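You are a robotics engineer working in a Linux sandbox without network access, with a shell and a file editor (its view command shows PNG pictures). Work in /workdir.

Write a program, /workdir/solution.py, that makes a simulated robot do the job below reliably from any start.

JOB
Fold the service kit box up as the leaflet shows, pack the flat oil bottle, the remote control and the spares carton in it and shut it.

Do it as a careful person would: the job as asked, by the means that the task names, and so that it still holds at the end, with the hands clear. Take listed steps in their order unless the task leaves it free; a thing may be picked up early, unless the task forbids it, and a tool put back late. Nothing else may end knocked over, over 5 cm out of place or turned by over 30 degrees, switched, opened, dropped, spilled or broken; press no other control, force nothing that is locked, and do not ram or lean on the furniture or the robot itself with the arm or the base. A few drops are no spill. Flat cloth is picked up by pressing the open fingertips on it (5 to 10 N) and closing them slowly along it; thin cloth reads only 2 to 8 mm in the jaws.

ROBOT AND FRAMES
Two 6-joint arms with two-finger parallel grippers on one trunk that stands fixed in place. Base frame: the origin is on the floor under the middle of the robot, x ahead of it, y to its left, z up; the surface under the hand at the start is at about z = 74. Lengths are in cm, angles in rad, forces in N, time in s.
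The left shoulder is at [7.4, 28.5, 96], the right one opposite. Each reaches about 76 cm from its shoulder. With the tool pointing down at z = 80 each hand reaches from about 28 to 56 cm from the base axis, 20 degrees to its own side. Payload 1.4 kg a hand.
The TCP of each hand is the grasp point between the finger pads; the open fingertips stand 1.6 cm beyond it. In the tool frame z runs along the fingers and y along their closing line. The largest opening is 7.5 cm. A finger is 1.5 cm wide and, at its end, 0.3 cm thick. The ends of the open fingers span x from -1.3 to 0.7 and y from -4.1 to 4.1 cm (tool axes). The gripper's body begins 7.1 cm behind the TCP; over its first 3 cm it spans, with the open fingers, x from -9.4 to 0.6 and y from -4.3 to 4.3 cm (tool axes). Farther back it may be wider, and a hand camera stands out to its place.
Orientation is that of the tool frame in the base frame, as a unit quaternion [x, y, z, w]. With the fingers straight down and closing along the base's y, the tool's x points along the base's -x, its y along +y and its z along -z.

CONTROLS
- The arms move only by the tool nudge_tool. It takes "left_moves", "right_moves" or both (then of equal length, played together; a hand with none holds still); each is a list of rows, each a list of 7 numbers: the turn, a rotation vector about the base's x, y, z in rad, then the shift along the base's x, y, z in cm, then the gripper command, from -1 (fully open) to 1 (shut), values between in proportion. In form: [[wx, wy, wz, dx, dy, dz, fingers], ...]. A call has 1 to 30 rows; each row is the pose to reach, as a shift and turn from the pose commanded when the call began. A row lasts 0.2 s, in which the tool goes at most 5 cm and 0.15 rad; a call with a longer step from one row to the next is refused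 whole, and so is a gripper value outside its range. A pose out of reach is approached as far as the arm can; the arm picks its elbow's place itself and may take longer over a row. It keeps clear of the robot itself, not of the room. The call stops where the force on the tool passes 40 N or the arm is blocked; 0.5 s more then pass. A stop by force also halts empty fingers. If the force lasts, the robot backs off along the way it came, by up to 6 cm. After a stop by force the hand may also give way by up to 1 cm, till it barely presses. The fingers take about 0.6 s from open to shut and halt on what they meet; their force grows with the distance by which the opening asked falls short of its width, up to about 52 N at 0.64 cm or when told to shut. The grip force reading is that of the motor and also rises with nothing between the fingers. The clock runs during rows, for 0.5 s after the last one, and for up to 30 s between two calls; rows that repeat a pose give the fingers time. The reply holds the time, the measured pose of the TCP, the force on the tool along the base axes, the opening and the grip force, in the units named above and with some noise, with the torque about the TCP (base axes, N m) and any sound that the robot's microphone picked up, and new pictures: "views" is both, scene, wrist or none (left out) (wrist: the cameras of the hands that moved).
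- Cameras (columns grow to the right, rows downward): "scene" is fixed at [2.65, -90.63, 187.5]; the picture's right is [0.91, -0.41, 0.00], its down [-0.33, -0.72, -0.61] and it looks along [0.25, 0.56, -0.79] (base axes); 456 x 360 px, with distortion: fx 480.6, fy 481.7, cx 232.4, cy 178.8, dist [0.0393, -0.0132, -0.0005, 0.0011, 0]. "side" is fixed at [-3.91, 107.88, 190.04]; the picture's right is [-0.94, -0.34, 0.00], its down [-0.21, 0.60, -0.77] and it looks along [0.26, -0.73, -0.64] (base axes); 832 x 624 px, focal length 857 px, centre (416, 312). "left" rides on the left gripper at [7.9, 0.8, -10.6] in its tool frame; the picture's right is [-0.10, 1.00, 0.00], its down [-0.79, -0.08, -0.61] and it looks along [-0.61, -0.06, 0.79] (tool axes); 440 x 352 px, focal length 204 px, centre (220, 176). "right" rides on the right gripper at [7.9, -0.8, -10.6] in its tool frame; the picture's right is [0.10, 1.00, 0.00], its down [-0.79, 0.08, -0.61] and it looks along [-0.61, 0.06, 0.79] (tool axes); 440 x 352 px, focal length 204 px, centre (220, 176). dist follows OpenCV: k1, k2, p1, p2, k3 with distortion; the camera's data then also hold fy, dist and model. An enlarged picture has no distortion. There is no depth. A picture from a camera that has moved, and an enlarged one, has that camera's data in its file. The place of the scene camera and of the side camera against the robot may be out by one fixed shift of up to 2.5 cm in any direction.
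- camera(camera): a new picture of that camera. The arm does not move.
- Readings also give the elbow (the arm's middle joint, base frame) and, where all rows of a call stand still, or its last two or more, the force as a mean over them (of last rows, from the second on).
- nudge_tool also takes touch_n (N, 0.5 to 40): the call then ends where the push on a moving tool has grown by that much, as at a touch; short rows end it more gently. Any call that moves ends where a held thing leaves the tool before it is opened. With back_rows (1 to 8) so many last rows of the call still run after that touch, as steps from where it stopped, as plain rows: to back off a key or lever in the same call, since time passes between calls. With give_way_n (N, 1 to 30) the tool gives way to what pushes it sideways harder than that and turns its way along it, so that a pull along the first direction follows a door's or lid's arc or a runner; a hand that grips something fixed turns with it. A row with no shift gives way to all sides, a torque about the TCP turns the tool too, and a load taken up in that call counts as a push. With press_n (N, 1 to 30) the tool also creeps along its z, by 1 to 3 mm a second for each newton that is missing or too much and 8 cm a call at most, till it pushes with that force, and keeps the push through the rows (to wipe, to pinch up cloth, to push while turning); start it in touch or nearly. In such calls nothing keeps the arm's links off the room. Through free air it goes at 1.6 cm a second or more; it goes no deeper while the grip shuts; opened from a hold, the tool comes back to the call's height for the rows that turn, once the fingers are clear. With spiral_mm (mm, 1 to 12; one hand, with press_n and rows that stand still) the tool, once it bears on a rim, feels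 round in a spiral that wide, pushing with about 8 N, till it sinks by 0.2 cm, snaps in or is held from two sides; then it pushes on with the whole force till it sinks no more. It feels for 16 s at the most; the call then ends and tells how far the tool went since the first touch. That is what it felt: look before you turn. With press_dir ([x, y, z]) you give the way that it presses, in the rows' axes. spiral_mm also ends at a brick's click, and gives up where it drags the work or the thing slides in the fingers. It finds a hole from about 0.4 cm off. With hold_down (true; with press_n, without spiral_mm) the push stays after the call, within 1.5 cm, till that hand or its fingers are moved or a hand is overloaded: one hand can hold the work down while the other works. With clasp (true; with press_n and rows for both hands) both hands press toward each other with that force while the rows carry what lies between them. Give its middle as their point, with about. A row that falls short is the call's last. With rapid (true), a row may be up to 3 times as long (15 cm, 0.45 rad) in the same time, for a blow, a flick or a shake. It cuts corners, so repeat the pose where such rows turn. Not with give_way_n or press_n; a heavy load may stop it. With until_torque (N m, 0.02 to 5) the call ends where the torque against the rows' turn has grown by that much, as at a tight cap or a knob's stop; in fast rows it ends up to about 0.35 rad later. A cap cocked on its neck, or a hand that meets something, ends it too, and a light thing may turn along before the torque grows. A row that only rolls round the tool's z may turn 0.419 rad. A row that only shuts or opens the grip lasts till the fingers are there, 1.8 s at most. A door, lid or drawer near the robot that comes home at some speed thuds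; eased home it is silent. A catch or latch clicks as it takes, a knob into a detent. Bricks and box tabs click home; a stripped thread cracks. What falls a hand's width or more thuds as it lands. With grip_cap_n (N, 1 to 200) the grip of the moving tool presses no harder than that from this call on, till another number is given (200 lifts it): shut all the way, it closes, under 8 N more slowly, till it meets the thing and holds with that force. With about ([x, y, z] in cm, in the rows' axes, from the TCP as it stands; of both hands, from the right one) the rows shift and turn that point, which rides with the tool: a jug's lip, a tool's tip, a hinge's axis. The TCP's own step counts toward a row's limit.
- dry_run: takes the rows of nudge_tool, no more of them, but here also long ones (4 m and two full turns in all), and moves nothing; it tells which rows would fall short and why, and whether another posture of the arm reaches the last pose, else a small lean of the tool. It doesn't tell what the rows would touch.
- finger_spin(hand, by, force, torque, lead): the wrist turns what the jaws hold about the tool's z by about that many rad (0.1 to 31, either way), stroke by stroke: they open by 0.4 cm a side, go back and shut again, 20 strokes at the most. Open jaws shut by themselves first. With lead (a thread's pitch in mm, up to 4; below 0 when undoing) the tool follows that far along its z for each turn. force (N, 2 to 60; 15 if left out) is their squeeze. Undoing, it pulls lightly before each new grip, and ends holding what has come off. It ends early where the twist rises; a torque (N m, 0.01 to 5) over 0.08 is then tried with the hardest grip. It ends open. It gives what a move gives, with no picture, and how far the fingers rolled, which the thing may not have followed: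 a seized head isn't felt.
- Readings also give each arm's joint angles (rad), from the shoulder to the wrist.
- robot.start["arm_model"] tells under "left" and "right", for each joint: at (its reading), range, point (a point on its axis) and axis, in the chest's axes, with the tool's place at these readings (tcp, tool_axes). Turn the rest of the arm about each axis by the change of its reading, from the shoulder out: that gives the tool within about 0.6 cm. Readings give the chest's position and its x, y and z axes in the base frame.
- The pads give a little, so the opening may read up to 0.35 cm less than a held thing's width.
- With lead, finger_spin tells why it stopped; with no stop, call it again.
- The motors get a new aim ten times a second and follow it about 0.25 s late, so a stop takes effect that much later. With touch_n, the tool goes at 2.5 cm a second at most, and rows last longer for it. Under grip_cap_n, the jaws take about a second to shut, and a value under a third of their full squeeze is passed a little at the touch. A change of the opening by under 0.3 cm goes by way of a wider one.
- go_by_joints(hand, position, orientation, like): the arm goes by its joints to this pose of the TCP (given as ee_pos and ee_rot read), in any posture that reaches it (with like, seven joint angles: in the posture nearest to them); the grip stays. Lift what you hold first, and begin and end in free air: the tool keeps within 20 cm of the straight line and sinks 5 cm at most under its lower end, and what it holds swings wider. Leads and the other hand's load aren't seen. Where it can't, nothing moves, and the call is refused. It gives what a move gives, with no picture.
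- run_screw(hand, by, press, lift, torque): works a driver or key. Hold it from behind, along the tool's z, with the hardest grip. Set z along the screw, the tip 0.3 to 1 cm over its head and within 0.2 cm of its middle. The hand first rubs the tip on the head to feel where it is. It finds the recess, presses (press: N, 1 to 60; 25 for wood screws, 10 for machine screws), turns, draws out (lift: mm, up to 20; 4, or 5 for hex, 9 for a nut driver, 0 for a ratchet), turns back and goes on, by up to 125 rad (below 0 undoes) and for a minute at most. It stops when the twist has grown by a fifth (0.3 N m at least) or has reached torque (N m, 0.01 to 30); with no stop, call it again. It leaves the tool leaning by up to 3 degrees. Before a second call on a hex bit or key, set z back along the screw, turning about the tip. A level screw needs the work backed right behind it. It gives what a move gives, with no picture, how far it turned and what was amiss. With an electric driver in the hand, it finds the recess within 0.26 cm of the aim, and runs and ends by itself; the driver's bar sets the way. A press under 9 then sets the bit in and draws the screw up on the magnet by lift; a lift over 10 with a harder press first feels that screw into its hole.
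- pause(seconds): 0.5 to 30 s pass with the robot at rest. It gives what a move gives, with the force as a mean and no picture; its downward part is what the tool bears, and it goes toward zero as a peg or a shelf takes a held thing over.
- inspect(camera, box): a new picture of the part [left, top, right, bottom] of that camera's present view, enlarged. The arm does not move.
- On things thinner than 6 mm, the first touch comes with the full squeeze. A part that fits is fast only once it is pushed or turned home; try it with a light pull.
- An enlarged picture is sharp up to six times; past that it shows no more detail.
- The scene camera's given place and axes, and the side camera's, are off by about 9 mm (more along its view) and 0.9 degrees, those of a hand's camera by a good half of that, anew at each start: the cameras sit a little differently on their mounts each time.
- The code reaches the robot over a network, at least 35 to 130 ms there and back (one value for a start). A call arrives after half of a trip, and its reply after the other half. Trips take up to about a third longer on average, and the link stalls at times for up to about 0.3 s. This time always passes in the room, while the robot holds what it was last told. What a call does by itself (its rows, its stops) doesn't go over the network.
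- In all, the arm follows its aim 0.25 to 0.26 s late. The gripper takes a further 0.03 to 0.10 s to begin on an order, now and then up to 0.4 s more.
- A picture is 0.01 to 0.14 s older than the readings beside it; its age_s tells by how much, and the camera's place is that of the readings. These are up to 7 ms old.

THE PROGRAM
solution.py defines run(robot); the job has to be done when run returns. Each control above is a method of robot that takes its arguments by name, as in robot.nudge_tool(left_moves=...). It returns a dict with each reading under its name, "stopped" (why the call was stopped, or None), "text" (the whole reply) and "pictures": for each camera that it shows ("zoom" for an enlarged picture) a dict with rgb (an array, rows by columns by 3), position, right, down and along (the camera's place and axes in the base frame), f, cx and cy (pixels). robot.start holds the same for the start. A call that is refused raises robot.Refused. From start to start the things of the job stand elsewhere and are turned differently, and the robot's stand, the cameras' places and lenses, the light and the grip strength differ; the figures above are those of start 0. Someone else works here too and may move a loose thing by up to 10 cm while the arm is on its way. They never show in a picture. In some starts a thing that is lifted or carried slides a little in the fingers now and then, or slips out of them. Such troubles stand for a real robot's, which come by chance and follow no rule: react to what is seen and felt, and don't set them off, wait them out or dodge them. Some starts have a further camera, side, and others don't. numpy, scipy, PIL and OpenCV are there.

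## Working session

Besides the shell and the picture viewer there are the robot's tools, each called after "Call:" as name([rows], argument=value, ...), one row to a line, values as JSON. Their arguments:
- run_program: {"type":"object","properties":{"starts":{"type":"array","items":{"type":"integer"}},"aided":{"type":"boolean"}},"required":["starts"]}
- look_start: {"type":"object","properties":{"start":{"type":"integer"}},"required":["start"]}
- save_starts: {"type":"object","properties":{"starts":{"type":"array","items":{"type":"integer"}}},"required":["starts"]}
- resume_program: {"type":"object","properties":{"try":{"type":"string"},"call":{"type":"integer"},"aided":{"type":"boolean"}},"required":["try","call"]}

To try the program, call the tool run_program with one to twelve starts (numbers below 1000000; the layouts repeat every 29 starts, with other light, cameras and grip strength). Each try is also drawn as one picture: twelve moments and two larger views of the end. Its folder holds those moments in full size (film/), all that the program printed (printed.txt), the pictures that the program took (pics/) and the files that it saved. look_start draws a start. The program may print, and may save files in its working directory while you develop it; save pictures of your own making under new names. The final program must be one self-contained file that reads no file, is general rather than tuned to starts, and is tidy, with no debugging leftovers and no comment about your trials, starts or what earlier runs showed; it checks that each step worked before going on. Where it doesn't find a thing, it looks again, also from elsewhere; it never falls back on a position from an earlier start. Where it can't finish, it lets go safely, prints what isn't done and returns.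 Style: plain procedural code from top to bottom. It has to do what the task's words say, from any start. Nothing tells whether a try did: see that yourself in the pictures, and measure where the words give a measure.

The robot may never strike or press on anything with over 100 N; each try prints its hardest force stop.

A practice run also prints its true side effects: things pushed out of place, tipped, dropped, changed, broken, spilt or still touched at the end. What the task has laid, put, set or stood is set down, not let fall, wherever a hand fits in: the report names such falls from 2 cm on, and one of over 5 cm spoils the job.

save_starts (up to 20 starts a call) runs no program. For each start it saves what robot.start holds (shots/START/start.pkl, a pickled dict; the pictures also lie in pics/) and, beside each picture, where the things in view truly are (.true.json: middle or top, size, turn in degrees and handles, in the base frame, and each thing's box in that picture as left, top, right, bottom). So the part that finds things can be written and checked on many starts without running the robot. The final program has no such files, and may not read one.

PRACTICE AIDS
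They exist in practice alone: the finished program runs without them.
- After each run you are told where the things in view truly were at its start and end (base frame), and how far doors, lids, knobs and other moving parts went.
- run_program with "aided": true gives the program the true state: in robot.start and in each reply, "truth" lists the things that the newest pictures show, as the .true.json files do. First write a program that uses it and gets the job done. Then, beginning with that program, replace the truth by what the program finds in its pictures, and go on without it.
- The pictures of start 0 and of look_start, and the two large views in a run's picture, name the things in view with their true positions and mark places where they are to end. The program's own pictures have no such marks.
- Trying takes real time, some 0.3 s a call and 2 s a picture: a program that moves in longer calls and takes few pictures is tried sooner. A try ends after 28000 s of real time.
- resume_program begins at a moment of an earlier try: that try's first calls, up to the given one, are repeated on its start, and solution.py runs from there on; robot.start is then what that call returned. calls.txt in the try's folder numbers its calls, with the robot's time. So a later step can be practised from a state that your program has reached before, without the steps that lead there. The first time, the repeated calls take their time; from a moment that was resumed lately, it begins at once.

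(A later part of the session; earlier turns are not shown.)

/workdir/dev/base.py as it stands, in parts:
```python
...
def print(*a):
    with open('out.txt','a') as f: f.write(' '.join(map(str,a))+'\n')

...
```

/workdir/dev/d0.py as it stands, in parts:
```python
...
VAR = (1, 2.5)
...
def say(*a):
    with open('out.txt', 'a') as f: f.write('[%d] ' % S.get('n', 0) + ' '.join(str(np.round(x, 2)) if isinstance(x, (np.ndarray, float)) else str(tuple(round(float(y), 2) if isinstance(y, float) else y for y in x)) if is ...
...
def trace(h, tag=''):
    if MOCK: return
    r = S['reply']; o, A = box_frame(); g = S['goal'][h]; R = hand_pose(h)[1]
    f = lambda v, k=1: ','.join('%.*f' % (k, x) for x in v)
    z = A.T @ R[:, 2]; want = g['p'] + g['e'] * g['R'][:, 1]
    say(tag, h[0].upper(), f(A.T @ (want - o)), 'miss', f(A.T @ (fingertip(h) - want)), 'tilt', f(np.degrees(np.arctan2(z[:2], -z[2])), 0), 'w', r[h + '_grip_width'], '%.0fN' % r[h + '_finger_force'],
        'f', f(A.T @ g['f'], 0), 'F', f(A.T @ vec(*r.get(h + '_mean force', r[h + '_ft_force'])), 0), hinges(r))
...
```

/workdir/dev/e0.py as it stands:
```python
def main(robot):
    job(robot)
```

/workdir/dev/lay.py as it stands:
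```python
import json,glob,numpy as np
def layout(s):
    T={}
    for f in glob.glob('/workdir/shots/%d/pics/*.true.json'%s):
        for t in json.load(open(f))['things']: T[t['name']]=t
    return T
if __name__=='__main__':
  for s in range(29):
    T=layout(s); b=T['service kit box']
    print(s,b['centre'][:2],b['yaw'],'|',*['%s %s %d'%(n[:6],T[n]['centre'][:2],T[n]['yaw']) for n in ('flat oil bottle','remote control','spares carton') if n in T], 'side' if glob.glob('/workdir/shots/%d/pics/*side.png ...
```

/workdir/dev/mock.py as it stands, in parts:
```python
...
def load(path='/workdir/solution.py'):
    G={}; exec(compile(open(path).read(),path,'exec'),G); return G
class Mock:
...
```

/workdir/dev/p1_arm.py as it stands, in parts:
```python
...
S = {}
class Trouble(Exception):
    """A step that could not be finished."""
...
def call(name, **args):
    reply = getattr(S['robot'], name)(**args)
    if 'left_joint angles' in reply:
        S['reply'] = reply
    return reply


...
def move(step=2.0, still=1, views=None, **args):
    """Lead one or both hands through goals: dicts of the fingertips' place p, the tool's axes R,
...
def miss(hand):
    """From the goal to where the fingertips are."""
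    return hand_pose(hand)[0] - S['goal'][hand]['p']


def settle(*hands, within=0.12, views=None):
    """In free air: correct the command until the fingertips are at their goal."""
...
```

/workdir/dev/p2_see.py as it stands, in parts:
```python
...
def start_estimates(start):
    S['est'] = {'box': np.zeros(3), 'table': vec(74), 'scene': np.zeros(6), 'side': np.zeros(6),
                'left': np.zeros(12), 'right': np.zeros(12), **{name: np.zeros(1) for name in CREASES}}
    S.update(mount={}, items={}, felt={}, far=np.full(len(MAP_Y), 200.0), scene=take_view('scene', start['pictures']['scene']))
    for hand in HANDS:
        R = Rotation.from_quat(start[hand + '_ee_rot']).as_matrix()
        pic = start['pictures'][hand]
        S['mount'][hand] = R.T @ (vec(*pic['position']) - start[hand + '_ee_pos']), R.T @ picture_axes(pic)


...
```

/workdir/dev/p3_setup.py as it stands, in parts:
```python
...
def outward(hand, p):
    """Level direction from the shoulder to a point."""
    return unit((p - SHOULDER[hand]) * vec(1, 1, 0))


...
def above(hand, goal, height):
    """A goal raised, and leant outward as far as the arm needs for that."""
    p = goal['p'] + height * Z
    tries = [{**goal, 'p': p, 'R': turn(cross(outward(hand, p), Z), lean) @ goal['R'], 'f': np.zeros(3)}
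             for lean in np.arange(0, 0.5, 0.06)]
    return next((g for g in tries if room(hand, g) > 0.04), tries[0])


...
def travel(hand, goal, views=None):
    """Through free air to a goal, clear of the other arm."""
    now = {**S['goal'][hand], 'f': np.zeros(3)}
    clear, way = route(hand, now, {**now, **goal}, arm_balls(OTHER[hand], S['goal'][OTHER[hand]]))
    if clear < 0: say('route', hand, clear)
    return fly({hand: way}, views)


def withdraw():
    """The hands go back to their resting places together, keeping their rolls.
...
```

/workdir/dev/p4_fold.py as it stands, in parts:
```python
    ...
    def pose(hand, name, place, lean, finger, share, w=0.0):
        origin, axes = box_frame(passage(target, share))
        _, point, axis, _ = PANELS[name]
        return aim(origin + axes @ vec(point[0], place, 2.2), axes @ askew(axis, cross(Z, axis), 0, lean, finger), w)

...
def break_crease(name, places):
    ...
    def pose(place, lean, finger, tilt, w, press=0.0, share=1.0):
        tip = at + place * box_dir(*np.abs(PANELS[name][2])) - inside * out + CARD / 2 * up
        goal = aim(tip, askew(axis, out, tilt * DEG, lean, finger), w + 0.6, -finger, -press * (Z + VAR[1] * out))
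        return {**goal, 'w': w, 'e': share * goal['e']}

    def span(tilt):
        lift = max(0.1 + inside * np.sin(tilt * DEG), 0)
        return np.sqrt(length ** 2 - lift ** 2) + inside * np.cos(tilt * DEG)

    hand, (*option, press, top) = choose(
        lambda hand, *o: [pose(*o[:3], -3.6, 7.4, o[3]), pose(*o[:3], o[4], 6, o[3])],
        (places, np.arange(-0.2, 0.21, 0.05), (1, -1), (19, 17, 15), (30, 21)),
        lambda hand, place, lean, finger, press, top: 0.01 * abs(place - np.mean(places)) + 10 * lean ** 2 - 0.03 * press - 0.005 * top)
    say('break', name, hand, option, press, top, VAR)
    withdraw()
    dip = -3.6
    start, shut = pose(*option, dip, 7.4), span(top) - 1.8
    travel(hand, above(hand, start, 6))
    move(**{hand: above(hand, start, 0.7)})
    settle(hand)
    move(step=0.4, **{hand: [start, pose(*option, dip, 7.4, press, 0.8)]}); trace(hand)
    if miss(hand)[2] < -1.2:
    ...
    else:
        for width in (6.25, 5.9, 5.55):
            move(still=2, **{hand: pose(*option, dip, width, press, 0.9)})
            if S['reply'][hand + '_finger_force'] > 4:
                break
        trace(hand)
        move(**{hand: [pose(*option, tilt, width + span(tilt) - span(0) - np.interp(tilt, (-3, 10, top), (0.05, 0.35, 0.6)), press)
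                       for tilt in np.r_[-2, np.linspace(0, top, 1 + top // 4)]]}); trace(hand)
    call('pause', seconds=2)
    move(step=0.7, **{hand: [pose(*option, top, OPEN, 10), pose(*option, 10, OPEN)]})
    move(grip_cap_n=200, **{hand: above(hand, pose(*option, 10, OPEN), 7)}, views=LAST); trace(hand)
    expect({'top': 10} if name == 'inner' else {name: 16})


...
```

```bash
cd /workdir; python3 - <<'E'
p='dev/p4_fold.py'; s=open(p).read()
a=s.index("    say('break', name"); b=s.index("    call('pause', seconds=2)\n")
s=s[:a]+"""    say('break', name, hand, option, press, top)
    withdraw()
    # The outer fingertip has to skim the bench: any higher it misses the edge, any lower it sticks there.
    dip = S['dip'].get(name, -2.9 + 0.7 * out @ outward(hand, at))
    shut = span(top) - 1.8
    travel(hand, above(hand, pose(*option, dip, 7.4), 6))
    for again in (True, False):
        start = pose(*option, dip, 7.4)
        move(grip_cap_n=200, **{hand: [{'f': np.zeros(3), 'w': 7.4}, above(hand, start, 0.7)]})
        settle(hand)
        move(step=0.4, **{hand: [start, pose(*option, dip, 7.4, press, 0.8)]}); trace(hand)
        if not -1.2 < miss(hand)[2] < 1.2:
            raise Trouble('the fingers did not come down on the card')
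        reply = move(still=6, grip_cap_n=2.5 * need, **{hand: {**pose(*option, dip, 6.4, press, 0.8), 'w': shut}}); trace(hand, 'dip %.1f' % dip)
        width, met = reply[hand + '_grip_width'], reply[hand + '_finger_force'] > 3
        sticks = met and not 5.85 < width < 6.72
        dip = S['dip'][name] = dip + (0.8 if sticks else -0.6)
        if met and not sticks or not again:
            break
    off = np.clip(width + 0.1 - span(0), -1, 0.3)
    move(**{hand: [{**pose(*option, tilt, span(tilt) + off, press), 'w': shut} for tilt in np.linspace(0, top, 1 + top // 3)]}); trace(hand)
"""+s[b:]
s=s.replace("-press * (Z + VAR[1] * out))","-press * (Z + 0.24 * out))")
s=s.replace("[pose(*o[:3], -3.6, 7.4, o[3])","[pose(*o[:3], -2, 7.4, o[3])")
s=s.replace("(19, 17, 15), (30, 21))","(20, 17.5, 15), (30, 21))")
open(p,'w').write(s)
p='dev/p2_see.py'; s=open(p).read()
s=s.replace("items={}, felt={},","items={}, felt={}, dip={},")
open(p,'w').write(s)
E
cat dev/mock.py; cat dev/build.py; cat dev/lg.py; ls runs | tail -62 | tr '\n' ' '
```

```text
"""kinematic mock: python3 dev/mock.py start  (uses solution.py)"""
import sys,pickle,json,glob,os,time
sys.path.insert(0,'/workdir/dev')
from lay import layout
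def load(path='/workdir/solution.py'):
    G={}; exec(compile(open(path).read(),path,'exec'),G); return G
class Mock:
    class Refused(Exception): pass
    def __init__(s,G,n):
        s.G=G; s.start=pickle.load(open('/workdir/shots/%d/start.pkl'%n,'rb')); s.start['truth']=list(layout(n).values()); s.r=dict(s.start); s.t=0; s.calls=0
    def nudge_tool(s,**k):
        G=s.G; np=G['np']; S=G['S']; r=dict(s.r); r['stopped']=None; r['text']='heard: click' if k.get('grip_cap_n')==14 else ''; r['truth']=[]; r['pictures']={}
        for h in G['HANDS']:
            if h+'_moves' in k:
                q=S['want'][h].copy(); w=S['goal'][h]['w']
                if k.get('grip_cap_n')==25 and S['goal'][h]['p'][2]<75.1 and abs(S['goal'][h]['R'][2,1])<.3: s.hold=h,(4.2 if h=='left' else 3.6)
                if k.get('grip_cap_n')==200: s.hold=None
                if getattr(s,'hold',None) and s.hold[0]==h: w=s.hold[1]
                if h=='left': q=(q-[0,0,0,0,np.pi,0])*[-1,1,1,1,-1,-1]
                r[h+'_joint angles']=[q[0],q[1],0,*q[2:]]; r[h+'_grip_width']=round(w,2); n=len(k[h+'_moves']); r[h+'_finger_force']=10
                if k.get('views'): r['pictures'][h]={}
        s.t+=0.2*n+0.7; s.calls+=1; r['time_s']=s.t; s.r=r
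        g=G['gap'](*[G['arm_balls'](h,S['goal'][h]) for h in G['HANDS']])
        if g<1: G['say']('ARMS',g)
        return r
    def go_by_joints(s,**k): return s.r
    def pause(s,seconds): s.t+=seconds; return s.r
    def inspect(s,**k): return {**s.r,'pictures':{'zoom':{}}}
    def camera(s,**k): return {**s.r,'pictures':{k['camera']:{}}}
if __name__=='__main__':
    d='/workdir/tmp/m%s'%sys.argv[1]; os.makedirs(d,exist_ok=True); os.chdir(d); open('out.txt','w').close()
    G=load(); G['MOCK']=True
    m=Mock(G,int(sys.argv[1]))
    if len(sys.argv)>2:
        L=pickle.load(open('/workdir/'+sys.argv[2]+'/log.pkl','rb')); m.r=[l for l in L if l[0]<=int(sys.argv[3]) and 'left_ee_pos' in l[3]][-1][3]; m.r['text']=''; m.r['pictures']={}; m.start=m.r
    t=time.time(); G['run'](m); print(open('out.txt').read(), 'cpu %.1f'%(time.time()-t),'sim %.0f'%m.t,'calls',m.calls)
"""build.py exp.py [run_dir call]  -> solution.py"""
import sys,glob,pickle,base64
src=''.join(open(f).read() for f in sorted(glob.glob('/workdir/dev/p[0-9]_*.py')))+open('/workdir/dev/d0.py').read()
res='None'
if len(sys.argv)>2:
    L=pickle.load(open(sys.argv[2]+'/log.pkl','rb')); n=int(sys.argv[3])
    off=L[-1][0]-int(open(sys.argv[2]+'/calls.txt').read().strip().split('\n')[-1].split()[0])
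    st=pickle.loads([l for l in L if l[0]==n+off][0][4]); st['n']=n; print('offset',off,[l[1] for l in L if l[0]==n+off])
    res=repr(base64.b64encode(pickle.dumps(st)).decode())
src+='\nRESUME = '+res+'\n'+open(sys.argv[1]).read()
compile(src,'solution.py','exec')
open('/workdir/solution.py','w').write(src)
import sys,glob,pickle
exec(''.join(open(f).read() for f in sorted(glob.glob('/workdir/dev/p[0-9]_*.py')))+open('/workdir/dev/d0.py').read())
np.set_printoptions(suppress=True,linewidth=200,precision=2)
def load(run_): return pickle.load(open(run_+'/log.pkl','rb'))
STD=('stopped','truth','pics','time_s','chest position','chest axes')
if __name__=='__main__':
  for n,name,kw,r,st in load(sys.argv[1]):
    if int(sys.argv[2])<=n<=int(sys.argv[3]):
        s=pickle.loads(st)
        print(n,name,r.get('time_s'),{k:v for k,v in r.items() if k not in STD and not (k.split('_')[0] in HANDS and k.split('_',1)[1] in('ee_pos','ee_rot','ft_force','ft_torque','grip_width','finger_force','joint angles','elbow','mean force'))})
        for h in HANDS:
            if h+'_moves' in kw: print('   ',h,len(kw[h+'_moves']),'cmd',s['cmd'][h][0],'read',r[h+'_ee_pos'],'q',read_joints(h,r),'dq',1000*(solve_arm(h,*s['cmd'][h])[0]-read_joints(h,r)),'F',r[h+'_ft_force'],r[h+'_ft_torque'])
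041_start7 042_start7 043_start7 044_start7 045_start7 046_start7 047_start7 048_start7 049_start7 050_start7 051_start7 052_start7 053_start7 054_start7 055_start7 056_start7 057_start7 058_start7 059_start11 059_start13 059_start19 059_start21 059_start22 059_start24 059_start4 059_start9 060_start0 060_start11 060_start13 060_start19 060_start21 060_start22 060_start24 060_start26 060_start4 060_start5 060_start7 060_start9 061_start0 061_start11 061_start13 061_start19 061_start21 061_start22 061_start24 061_start26 061_start4 061_start5 061_start7 061_start9 062_start1 062_start13 062_start19 062_start21 062_start22 062_start26 062_start3 062_start4 062_start5 062_start7 062_start8 062_start9 
```

```bash
cd /workdir; python3 dev/build.py dev/e0.py; cp solution.py tmp/sol_reach.py; cat > dev/reach.py <<'E'
"""reach.py file op... : which box places suit each step"""
import sys,os,copy
sys.path.insert(0,'/workdir/dev')
from mock import *
G=load(sys.argv[1]); G['MOCK']=True; os.makedirs('/workdir/tmp/mr',exist_ok=True); os.chdir('/workdir/tmp/mr')
np=G['np']; S=G['S']; msgs=[]; G['say']=lambda *a: msgs.append(a); G['bring']=lambda *a: None; G['peek']=lambda *a: None
sides={'side+':86,'side-':86}; ears={**sides,'ear+':85,'ear-':85,'rear+':85,'rear-':85}; fr={**ears,'front':90,'top':80,'inner':100}; wings={**fr,'wing+':88,'wing-':88}
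OPS={'bside+':({},'fold_panel','side+'),'bside-':({'side+':86},'fold_panel','side-'),'side+':({'side+':14},'fold_panel','side+'),'side-':({'side+':86,'side-':20},'fold_panel','side-'),
'ear+':(sides,'turn_ear','ear+'),'ear-':(sides,'turn_ear','ear-'),'rear+':(sides,'turn_ear','rear+'),'rear-':(sides,'turn_ear','rear-'),'up+':(ears,'stand_up','side+'),'up-':(ears,'stand_up','side-'),
'bfront':(ears,'fold_panel','front'),'front':({**ears,'top':9},'fold_panel','front'),'roll':({**ears,'front':42,'top':12,'inner':5},'roll_front'),
'bwing+':(fr,'fold_panel','wing+'),'wing+':({**fr,'wing+':14},'fold_panel','wing+'),'bwing-':(fr,'fold_panel','wing-'),'wing-':({**fr,'wing+':88,'wing-':22},'fold_panel','wing-'),
'bflap':(wings,'fold_panel','flap'),'flap':({**wings,'flap':22},'fold_panel','flap'),'back':({**wings,'flap':48},'raise_back'),'shut':({**wings,'flap':48,'back':22},'shut_lid')}
for op in sys.argv[2:] or OPS:
    ang,f,*args=OPS[op]; line=[]
    for x in (35.5,38,40.5,43):
        cell=''
        for y in (-14,-11.5,-9,-6.5,-4):
            bad=0
            for yaw in (-.07,.07):
                S.clear(); m=Mock(G,7); G['start_estimates'](m.start); G['start_arms'](m); S.update(edge=x-13,cams={},T={}); S['est']['box']=np.array([x,y,yaw]); S['est']['table'][0]=74
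                S['far']=np.full(len(G['MAP_Y']),x+24.); G['withdraw'](); G['expect'](ang); msgs.clear()
                try: G[f](*args); G['withdraw'](); c='a' if any(k[0]=='ARMS' for k in msgs) else '.'
                except G['Trouble'] as e: c='x' if 'cannot reach [' not in str(e) else 'r'
                cell+=c
            cell+=' '
        line.append(cell)
    print(op.ljust(7),'| '.join(line),flush=True)
E
(OMP_NUM_THREADS=1 python3 dev/reach.py /workdir/tmp/sol_reach.py flap bflap wing+ bwing+ wing- bwing- back shut side+ bside+ side- bside- ear+ ear- rear+ rear- up+ up- bfront front roll > tmp/reach.txt 2>&1 &) ; python3 - <<'E'
import pickle,glob
for d in sorted(glob.glob('/workdir/runs/05[3-9]*')):
    try: L=pickle.load(open(d+'/log.pkl','rb'))
    except Exception as e: print(d,e); continue
    k=[l for l in L if l[1] in('track','find_item','find_blank','map_bench')]
    print(d[14:],len(L),{n:sum(l[1]==n for l in k) for n in ('track','find_item','find_blank','map_bench')},len(glob.glob(d+'/c*.png')),[ (l[0],l[2]['views']) for l in k if l[1]=='track'][-1:])
E
```

```text
053_start7 142 {'track': 0, 'find_item': 0, 'find_blank': 0, 'map_bench': 0} 63 []
054_start7 55 {'track': 0, 'find_item': 0, 'find_blank': 0, 'map_bench': 0} 24 []
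055_start7 257 {'track': 0, 'find_item': 0, 'find_blank': 0, 'map_bench': 0} 104 []
056_start7 159 {'track': 7, 'find_item': 5, 'find_blank': 0, 'map_bench': 1} 35 [(563, [(561, 'scene'), (563, 'right'), (563, 'left')])]
057_start7 212 {'track': 9, 'find_item': 14, 'find_blank': 0, 'map_bench': 1} 75 [(605, [(604, 'scene'), (605, 'right'), (605, 'left')])]
058_start7 42 {'track': 2, 'find_item': 0, 'find_blank': 0, 'map_bench': 0} 27 [(601, [(600, 'scene'), (601, 'right'), (601, 'left')])]
059_start11 317 {'track': 32, 'find_item': 6, 'find_blank': 1, 'map_bench': 1} 114 [(273, [(272, 'scene'), (273, 'right'), (273, 'left')])]
059_start13 637 {'track': 34, 'find_item': 3, 'find_blank': 1, 'map_bench': 1} 142 [(594, [(593, 'scene'), (594, 'right'), (594, 'left')])]
059_start19 294 {'track': 31, 'find_item': 3, 'find_blank': 1, 'map_bench': 1} 108 [(254, [(253, 'scene'), (254, 'right'), (254, 'left')])]
059_start21 294 {'track': 31, 'find_item': 3, 'find_blank': 1, 'map_bench': 1} 108 [(254, [(253, 'scene'), (254, 'right'), (254, 'left')])]
059_start22 639 {'track': 44, 'find_item': 3, 'find_blank': 1, 'map_bench': 1} 167 [(586, [(585, 'scene'), (586, 'right'), (586, 'left')])]
059_start24 529 {'track': 30, 'find_item': 3, 'find_blank': 1, 'map_bench': 1} 123 [(490, [(489, 'scene'), (490, 'right'), (490, 'left')])]
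059_start4 387 {'track': 36, 'find_item': 6, 'find_blank': 1, 'map_bench': 1} 110 [(339, [(338, 'scene'), (339, 'left')])]
059_start9 562 {'track': 35, 'find_item': 3, 'find_blank': 1, 'map_bench': 1} 143 [(502, [(501, 'scene'), (502, 'left')])]
```

```bash
cd /workdir; ls -la dev; cat tmp/reach.txt; wc -l dev/p*.py dev/d0.py
```

```text
total 228
drwxr-xr-x 3 agent agent  4096 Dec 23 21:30 .
drwxr-xr-x 8 agent agent  4096 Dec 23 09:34 ..
-rw-r--r-- 1 agent agent  4487 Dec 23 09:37 base.py
-rw-r--r-- 1 agent agent   710 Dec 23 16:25 build.py
-rw-r--r-- 1 agent agent  4283 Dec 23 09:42 cal1.py
-rw-r--r-- 1 agent agent  2785 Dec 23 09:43 cal2.py
-rw-r--r-- 1 agent agent  8304 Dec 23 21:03 d0.py
-rw-r--r-- 1 agent agent    32 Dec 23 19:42 e0.py
-rw-r--r-- 1 agent agent   174 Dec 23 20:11 e1.py
-rw-r--r-- 1 agent agent  1006 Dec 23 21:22 e2.py
-rw-r--r-- 1 agent agent   989 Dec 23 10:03 est16.txt
-rw-r--r-- 1 agent agent  1110 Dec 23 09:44 fr1.py
-rw-r--r-- 1 agent agent  2075 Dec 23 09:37 kin.py
-rw-r--r-- 1 agent agent   513 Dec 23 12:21 lay.py
-rw-r--r-- 1 agent agent   977 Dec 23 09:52 lg.py
-rw-r--r-- 1 agent agent  1346 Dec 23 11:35 map1.py
-rw-r--r-- 1 agent agent   108 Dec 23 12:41 mk.sh
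-rw-r--r-- 1 agent agent  2284 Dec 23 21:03 mock.py
-rw-r--r-- 1 agent agent   678 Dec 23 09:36 mont.py
drwxr-xr-x 2 agent agent  4096 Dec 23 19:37 old
-rw-r--r-- 1 agent agent   163 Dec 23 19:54 out.sh
-rw-r--r-- 1 agent agent  2729 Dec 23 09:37 outl.py
-rw-r--r-- 1 agent agent 10638 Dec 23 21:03 p1_arm.py
-rw-r--r-- 1 agent agent 11746 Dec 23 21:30 p2_see.py
-rw-r--r-- 1 agent agent 18839 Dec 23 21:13 p3_setup.py
-rw-r--r-- 1 agent agent 21512 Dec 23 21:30 p4_fold.py
-rw-r--r-- 1 agent agent 15004 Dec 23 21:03 p5_pack.py
-rw-r--r-- 1 agent agent  2705 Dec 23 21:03 p6_job.py
-rw-r--r-- 1 agent agent   692 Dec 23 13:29 prof.py
-rw-r--r-- 1 agent agent  2235 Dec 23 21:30 reach.py
-rw-r--r-- 1 agent agent  1368 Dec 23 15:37 rect.py
-rw-r--r-- 1 agent agent  1290 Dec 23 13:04 sc.py
-rw-r--r-- 1 agent agent  1950 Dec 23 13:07 sc2.py
-rw-r--r-- 1 agent agent  1146 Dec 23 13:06 sc3.py
-rw-r--r-- 1 agent agent  1188 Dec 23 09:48 t_cal.py
-rw-r--r-- 1 agent agent   585 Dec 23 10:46 tips.py
-rw-r--r-- 1 agent agent  1669 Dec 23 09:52 top.py
  254 dev/p1_arm.py
  247 dev/p2_see.py
  409 dev/p3_setup.py
  401 dev/p4_fold.py
  293 dev/p5_pack.py
   75 dev/p6_job.py
   12 dev/prof.py
  128 dev/d0.py
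 1819 total
```

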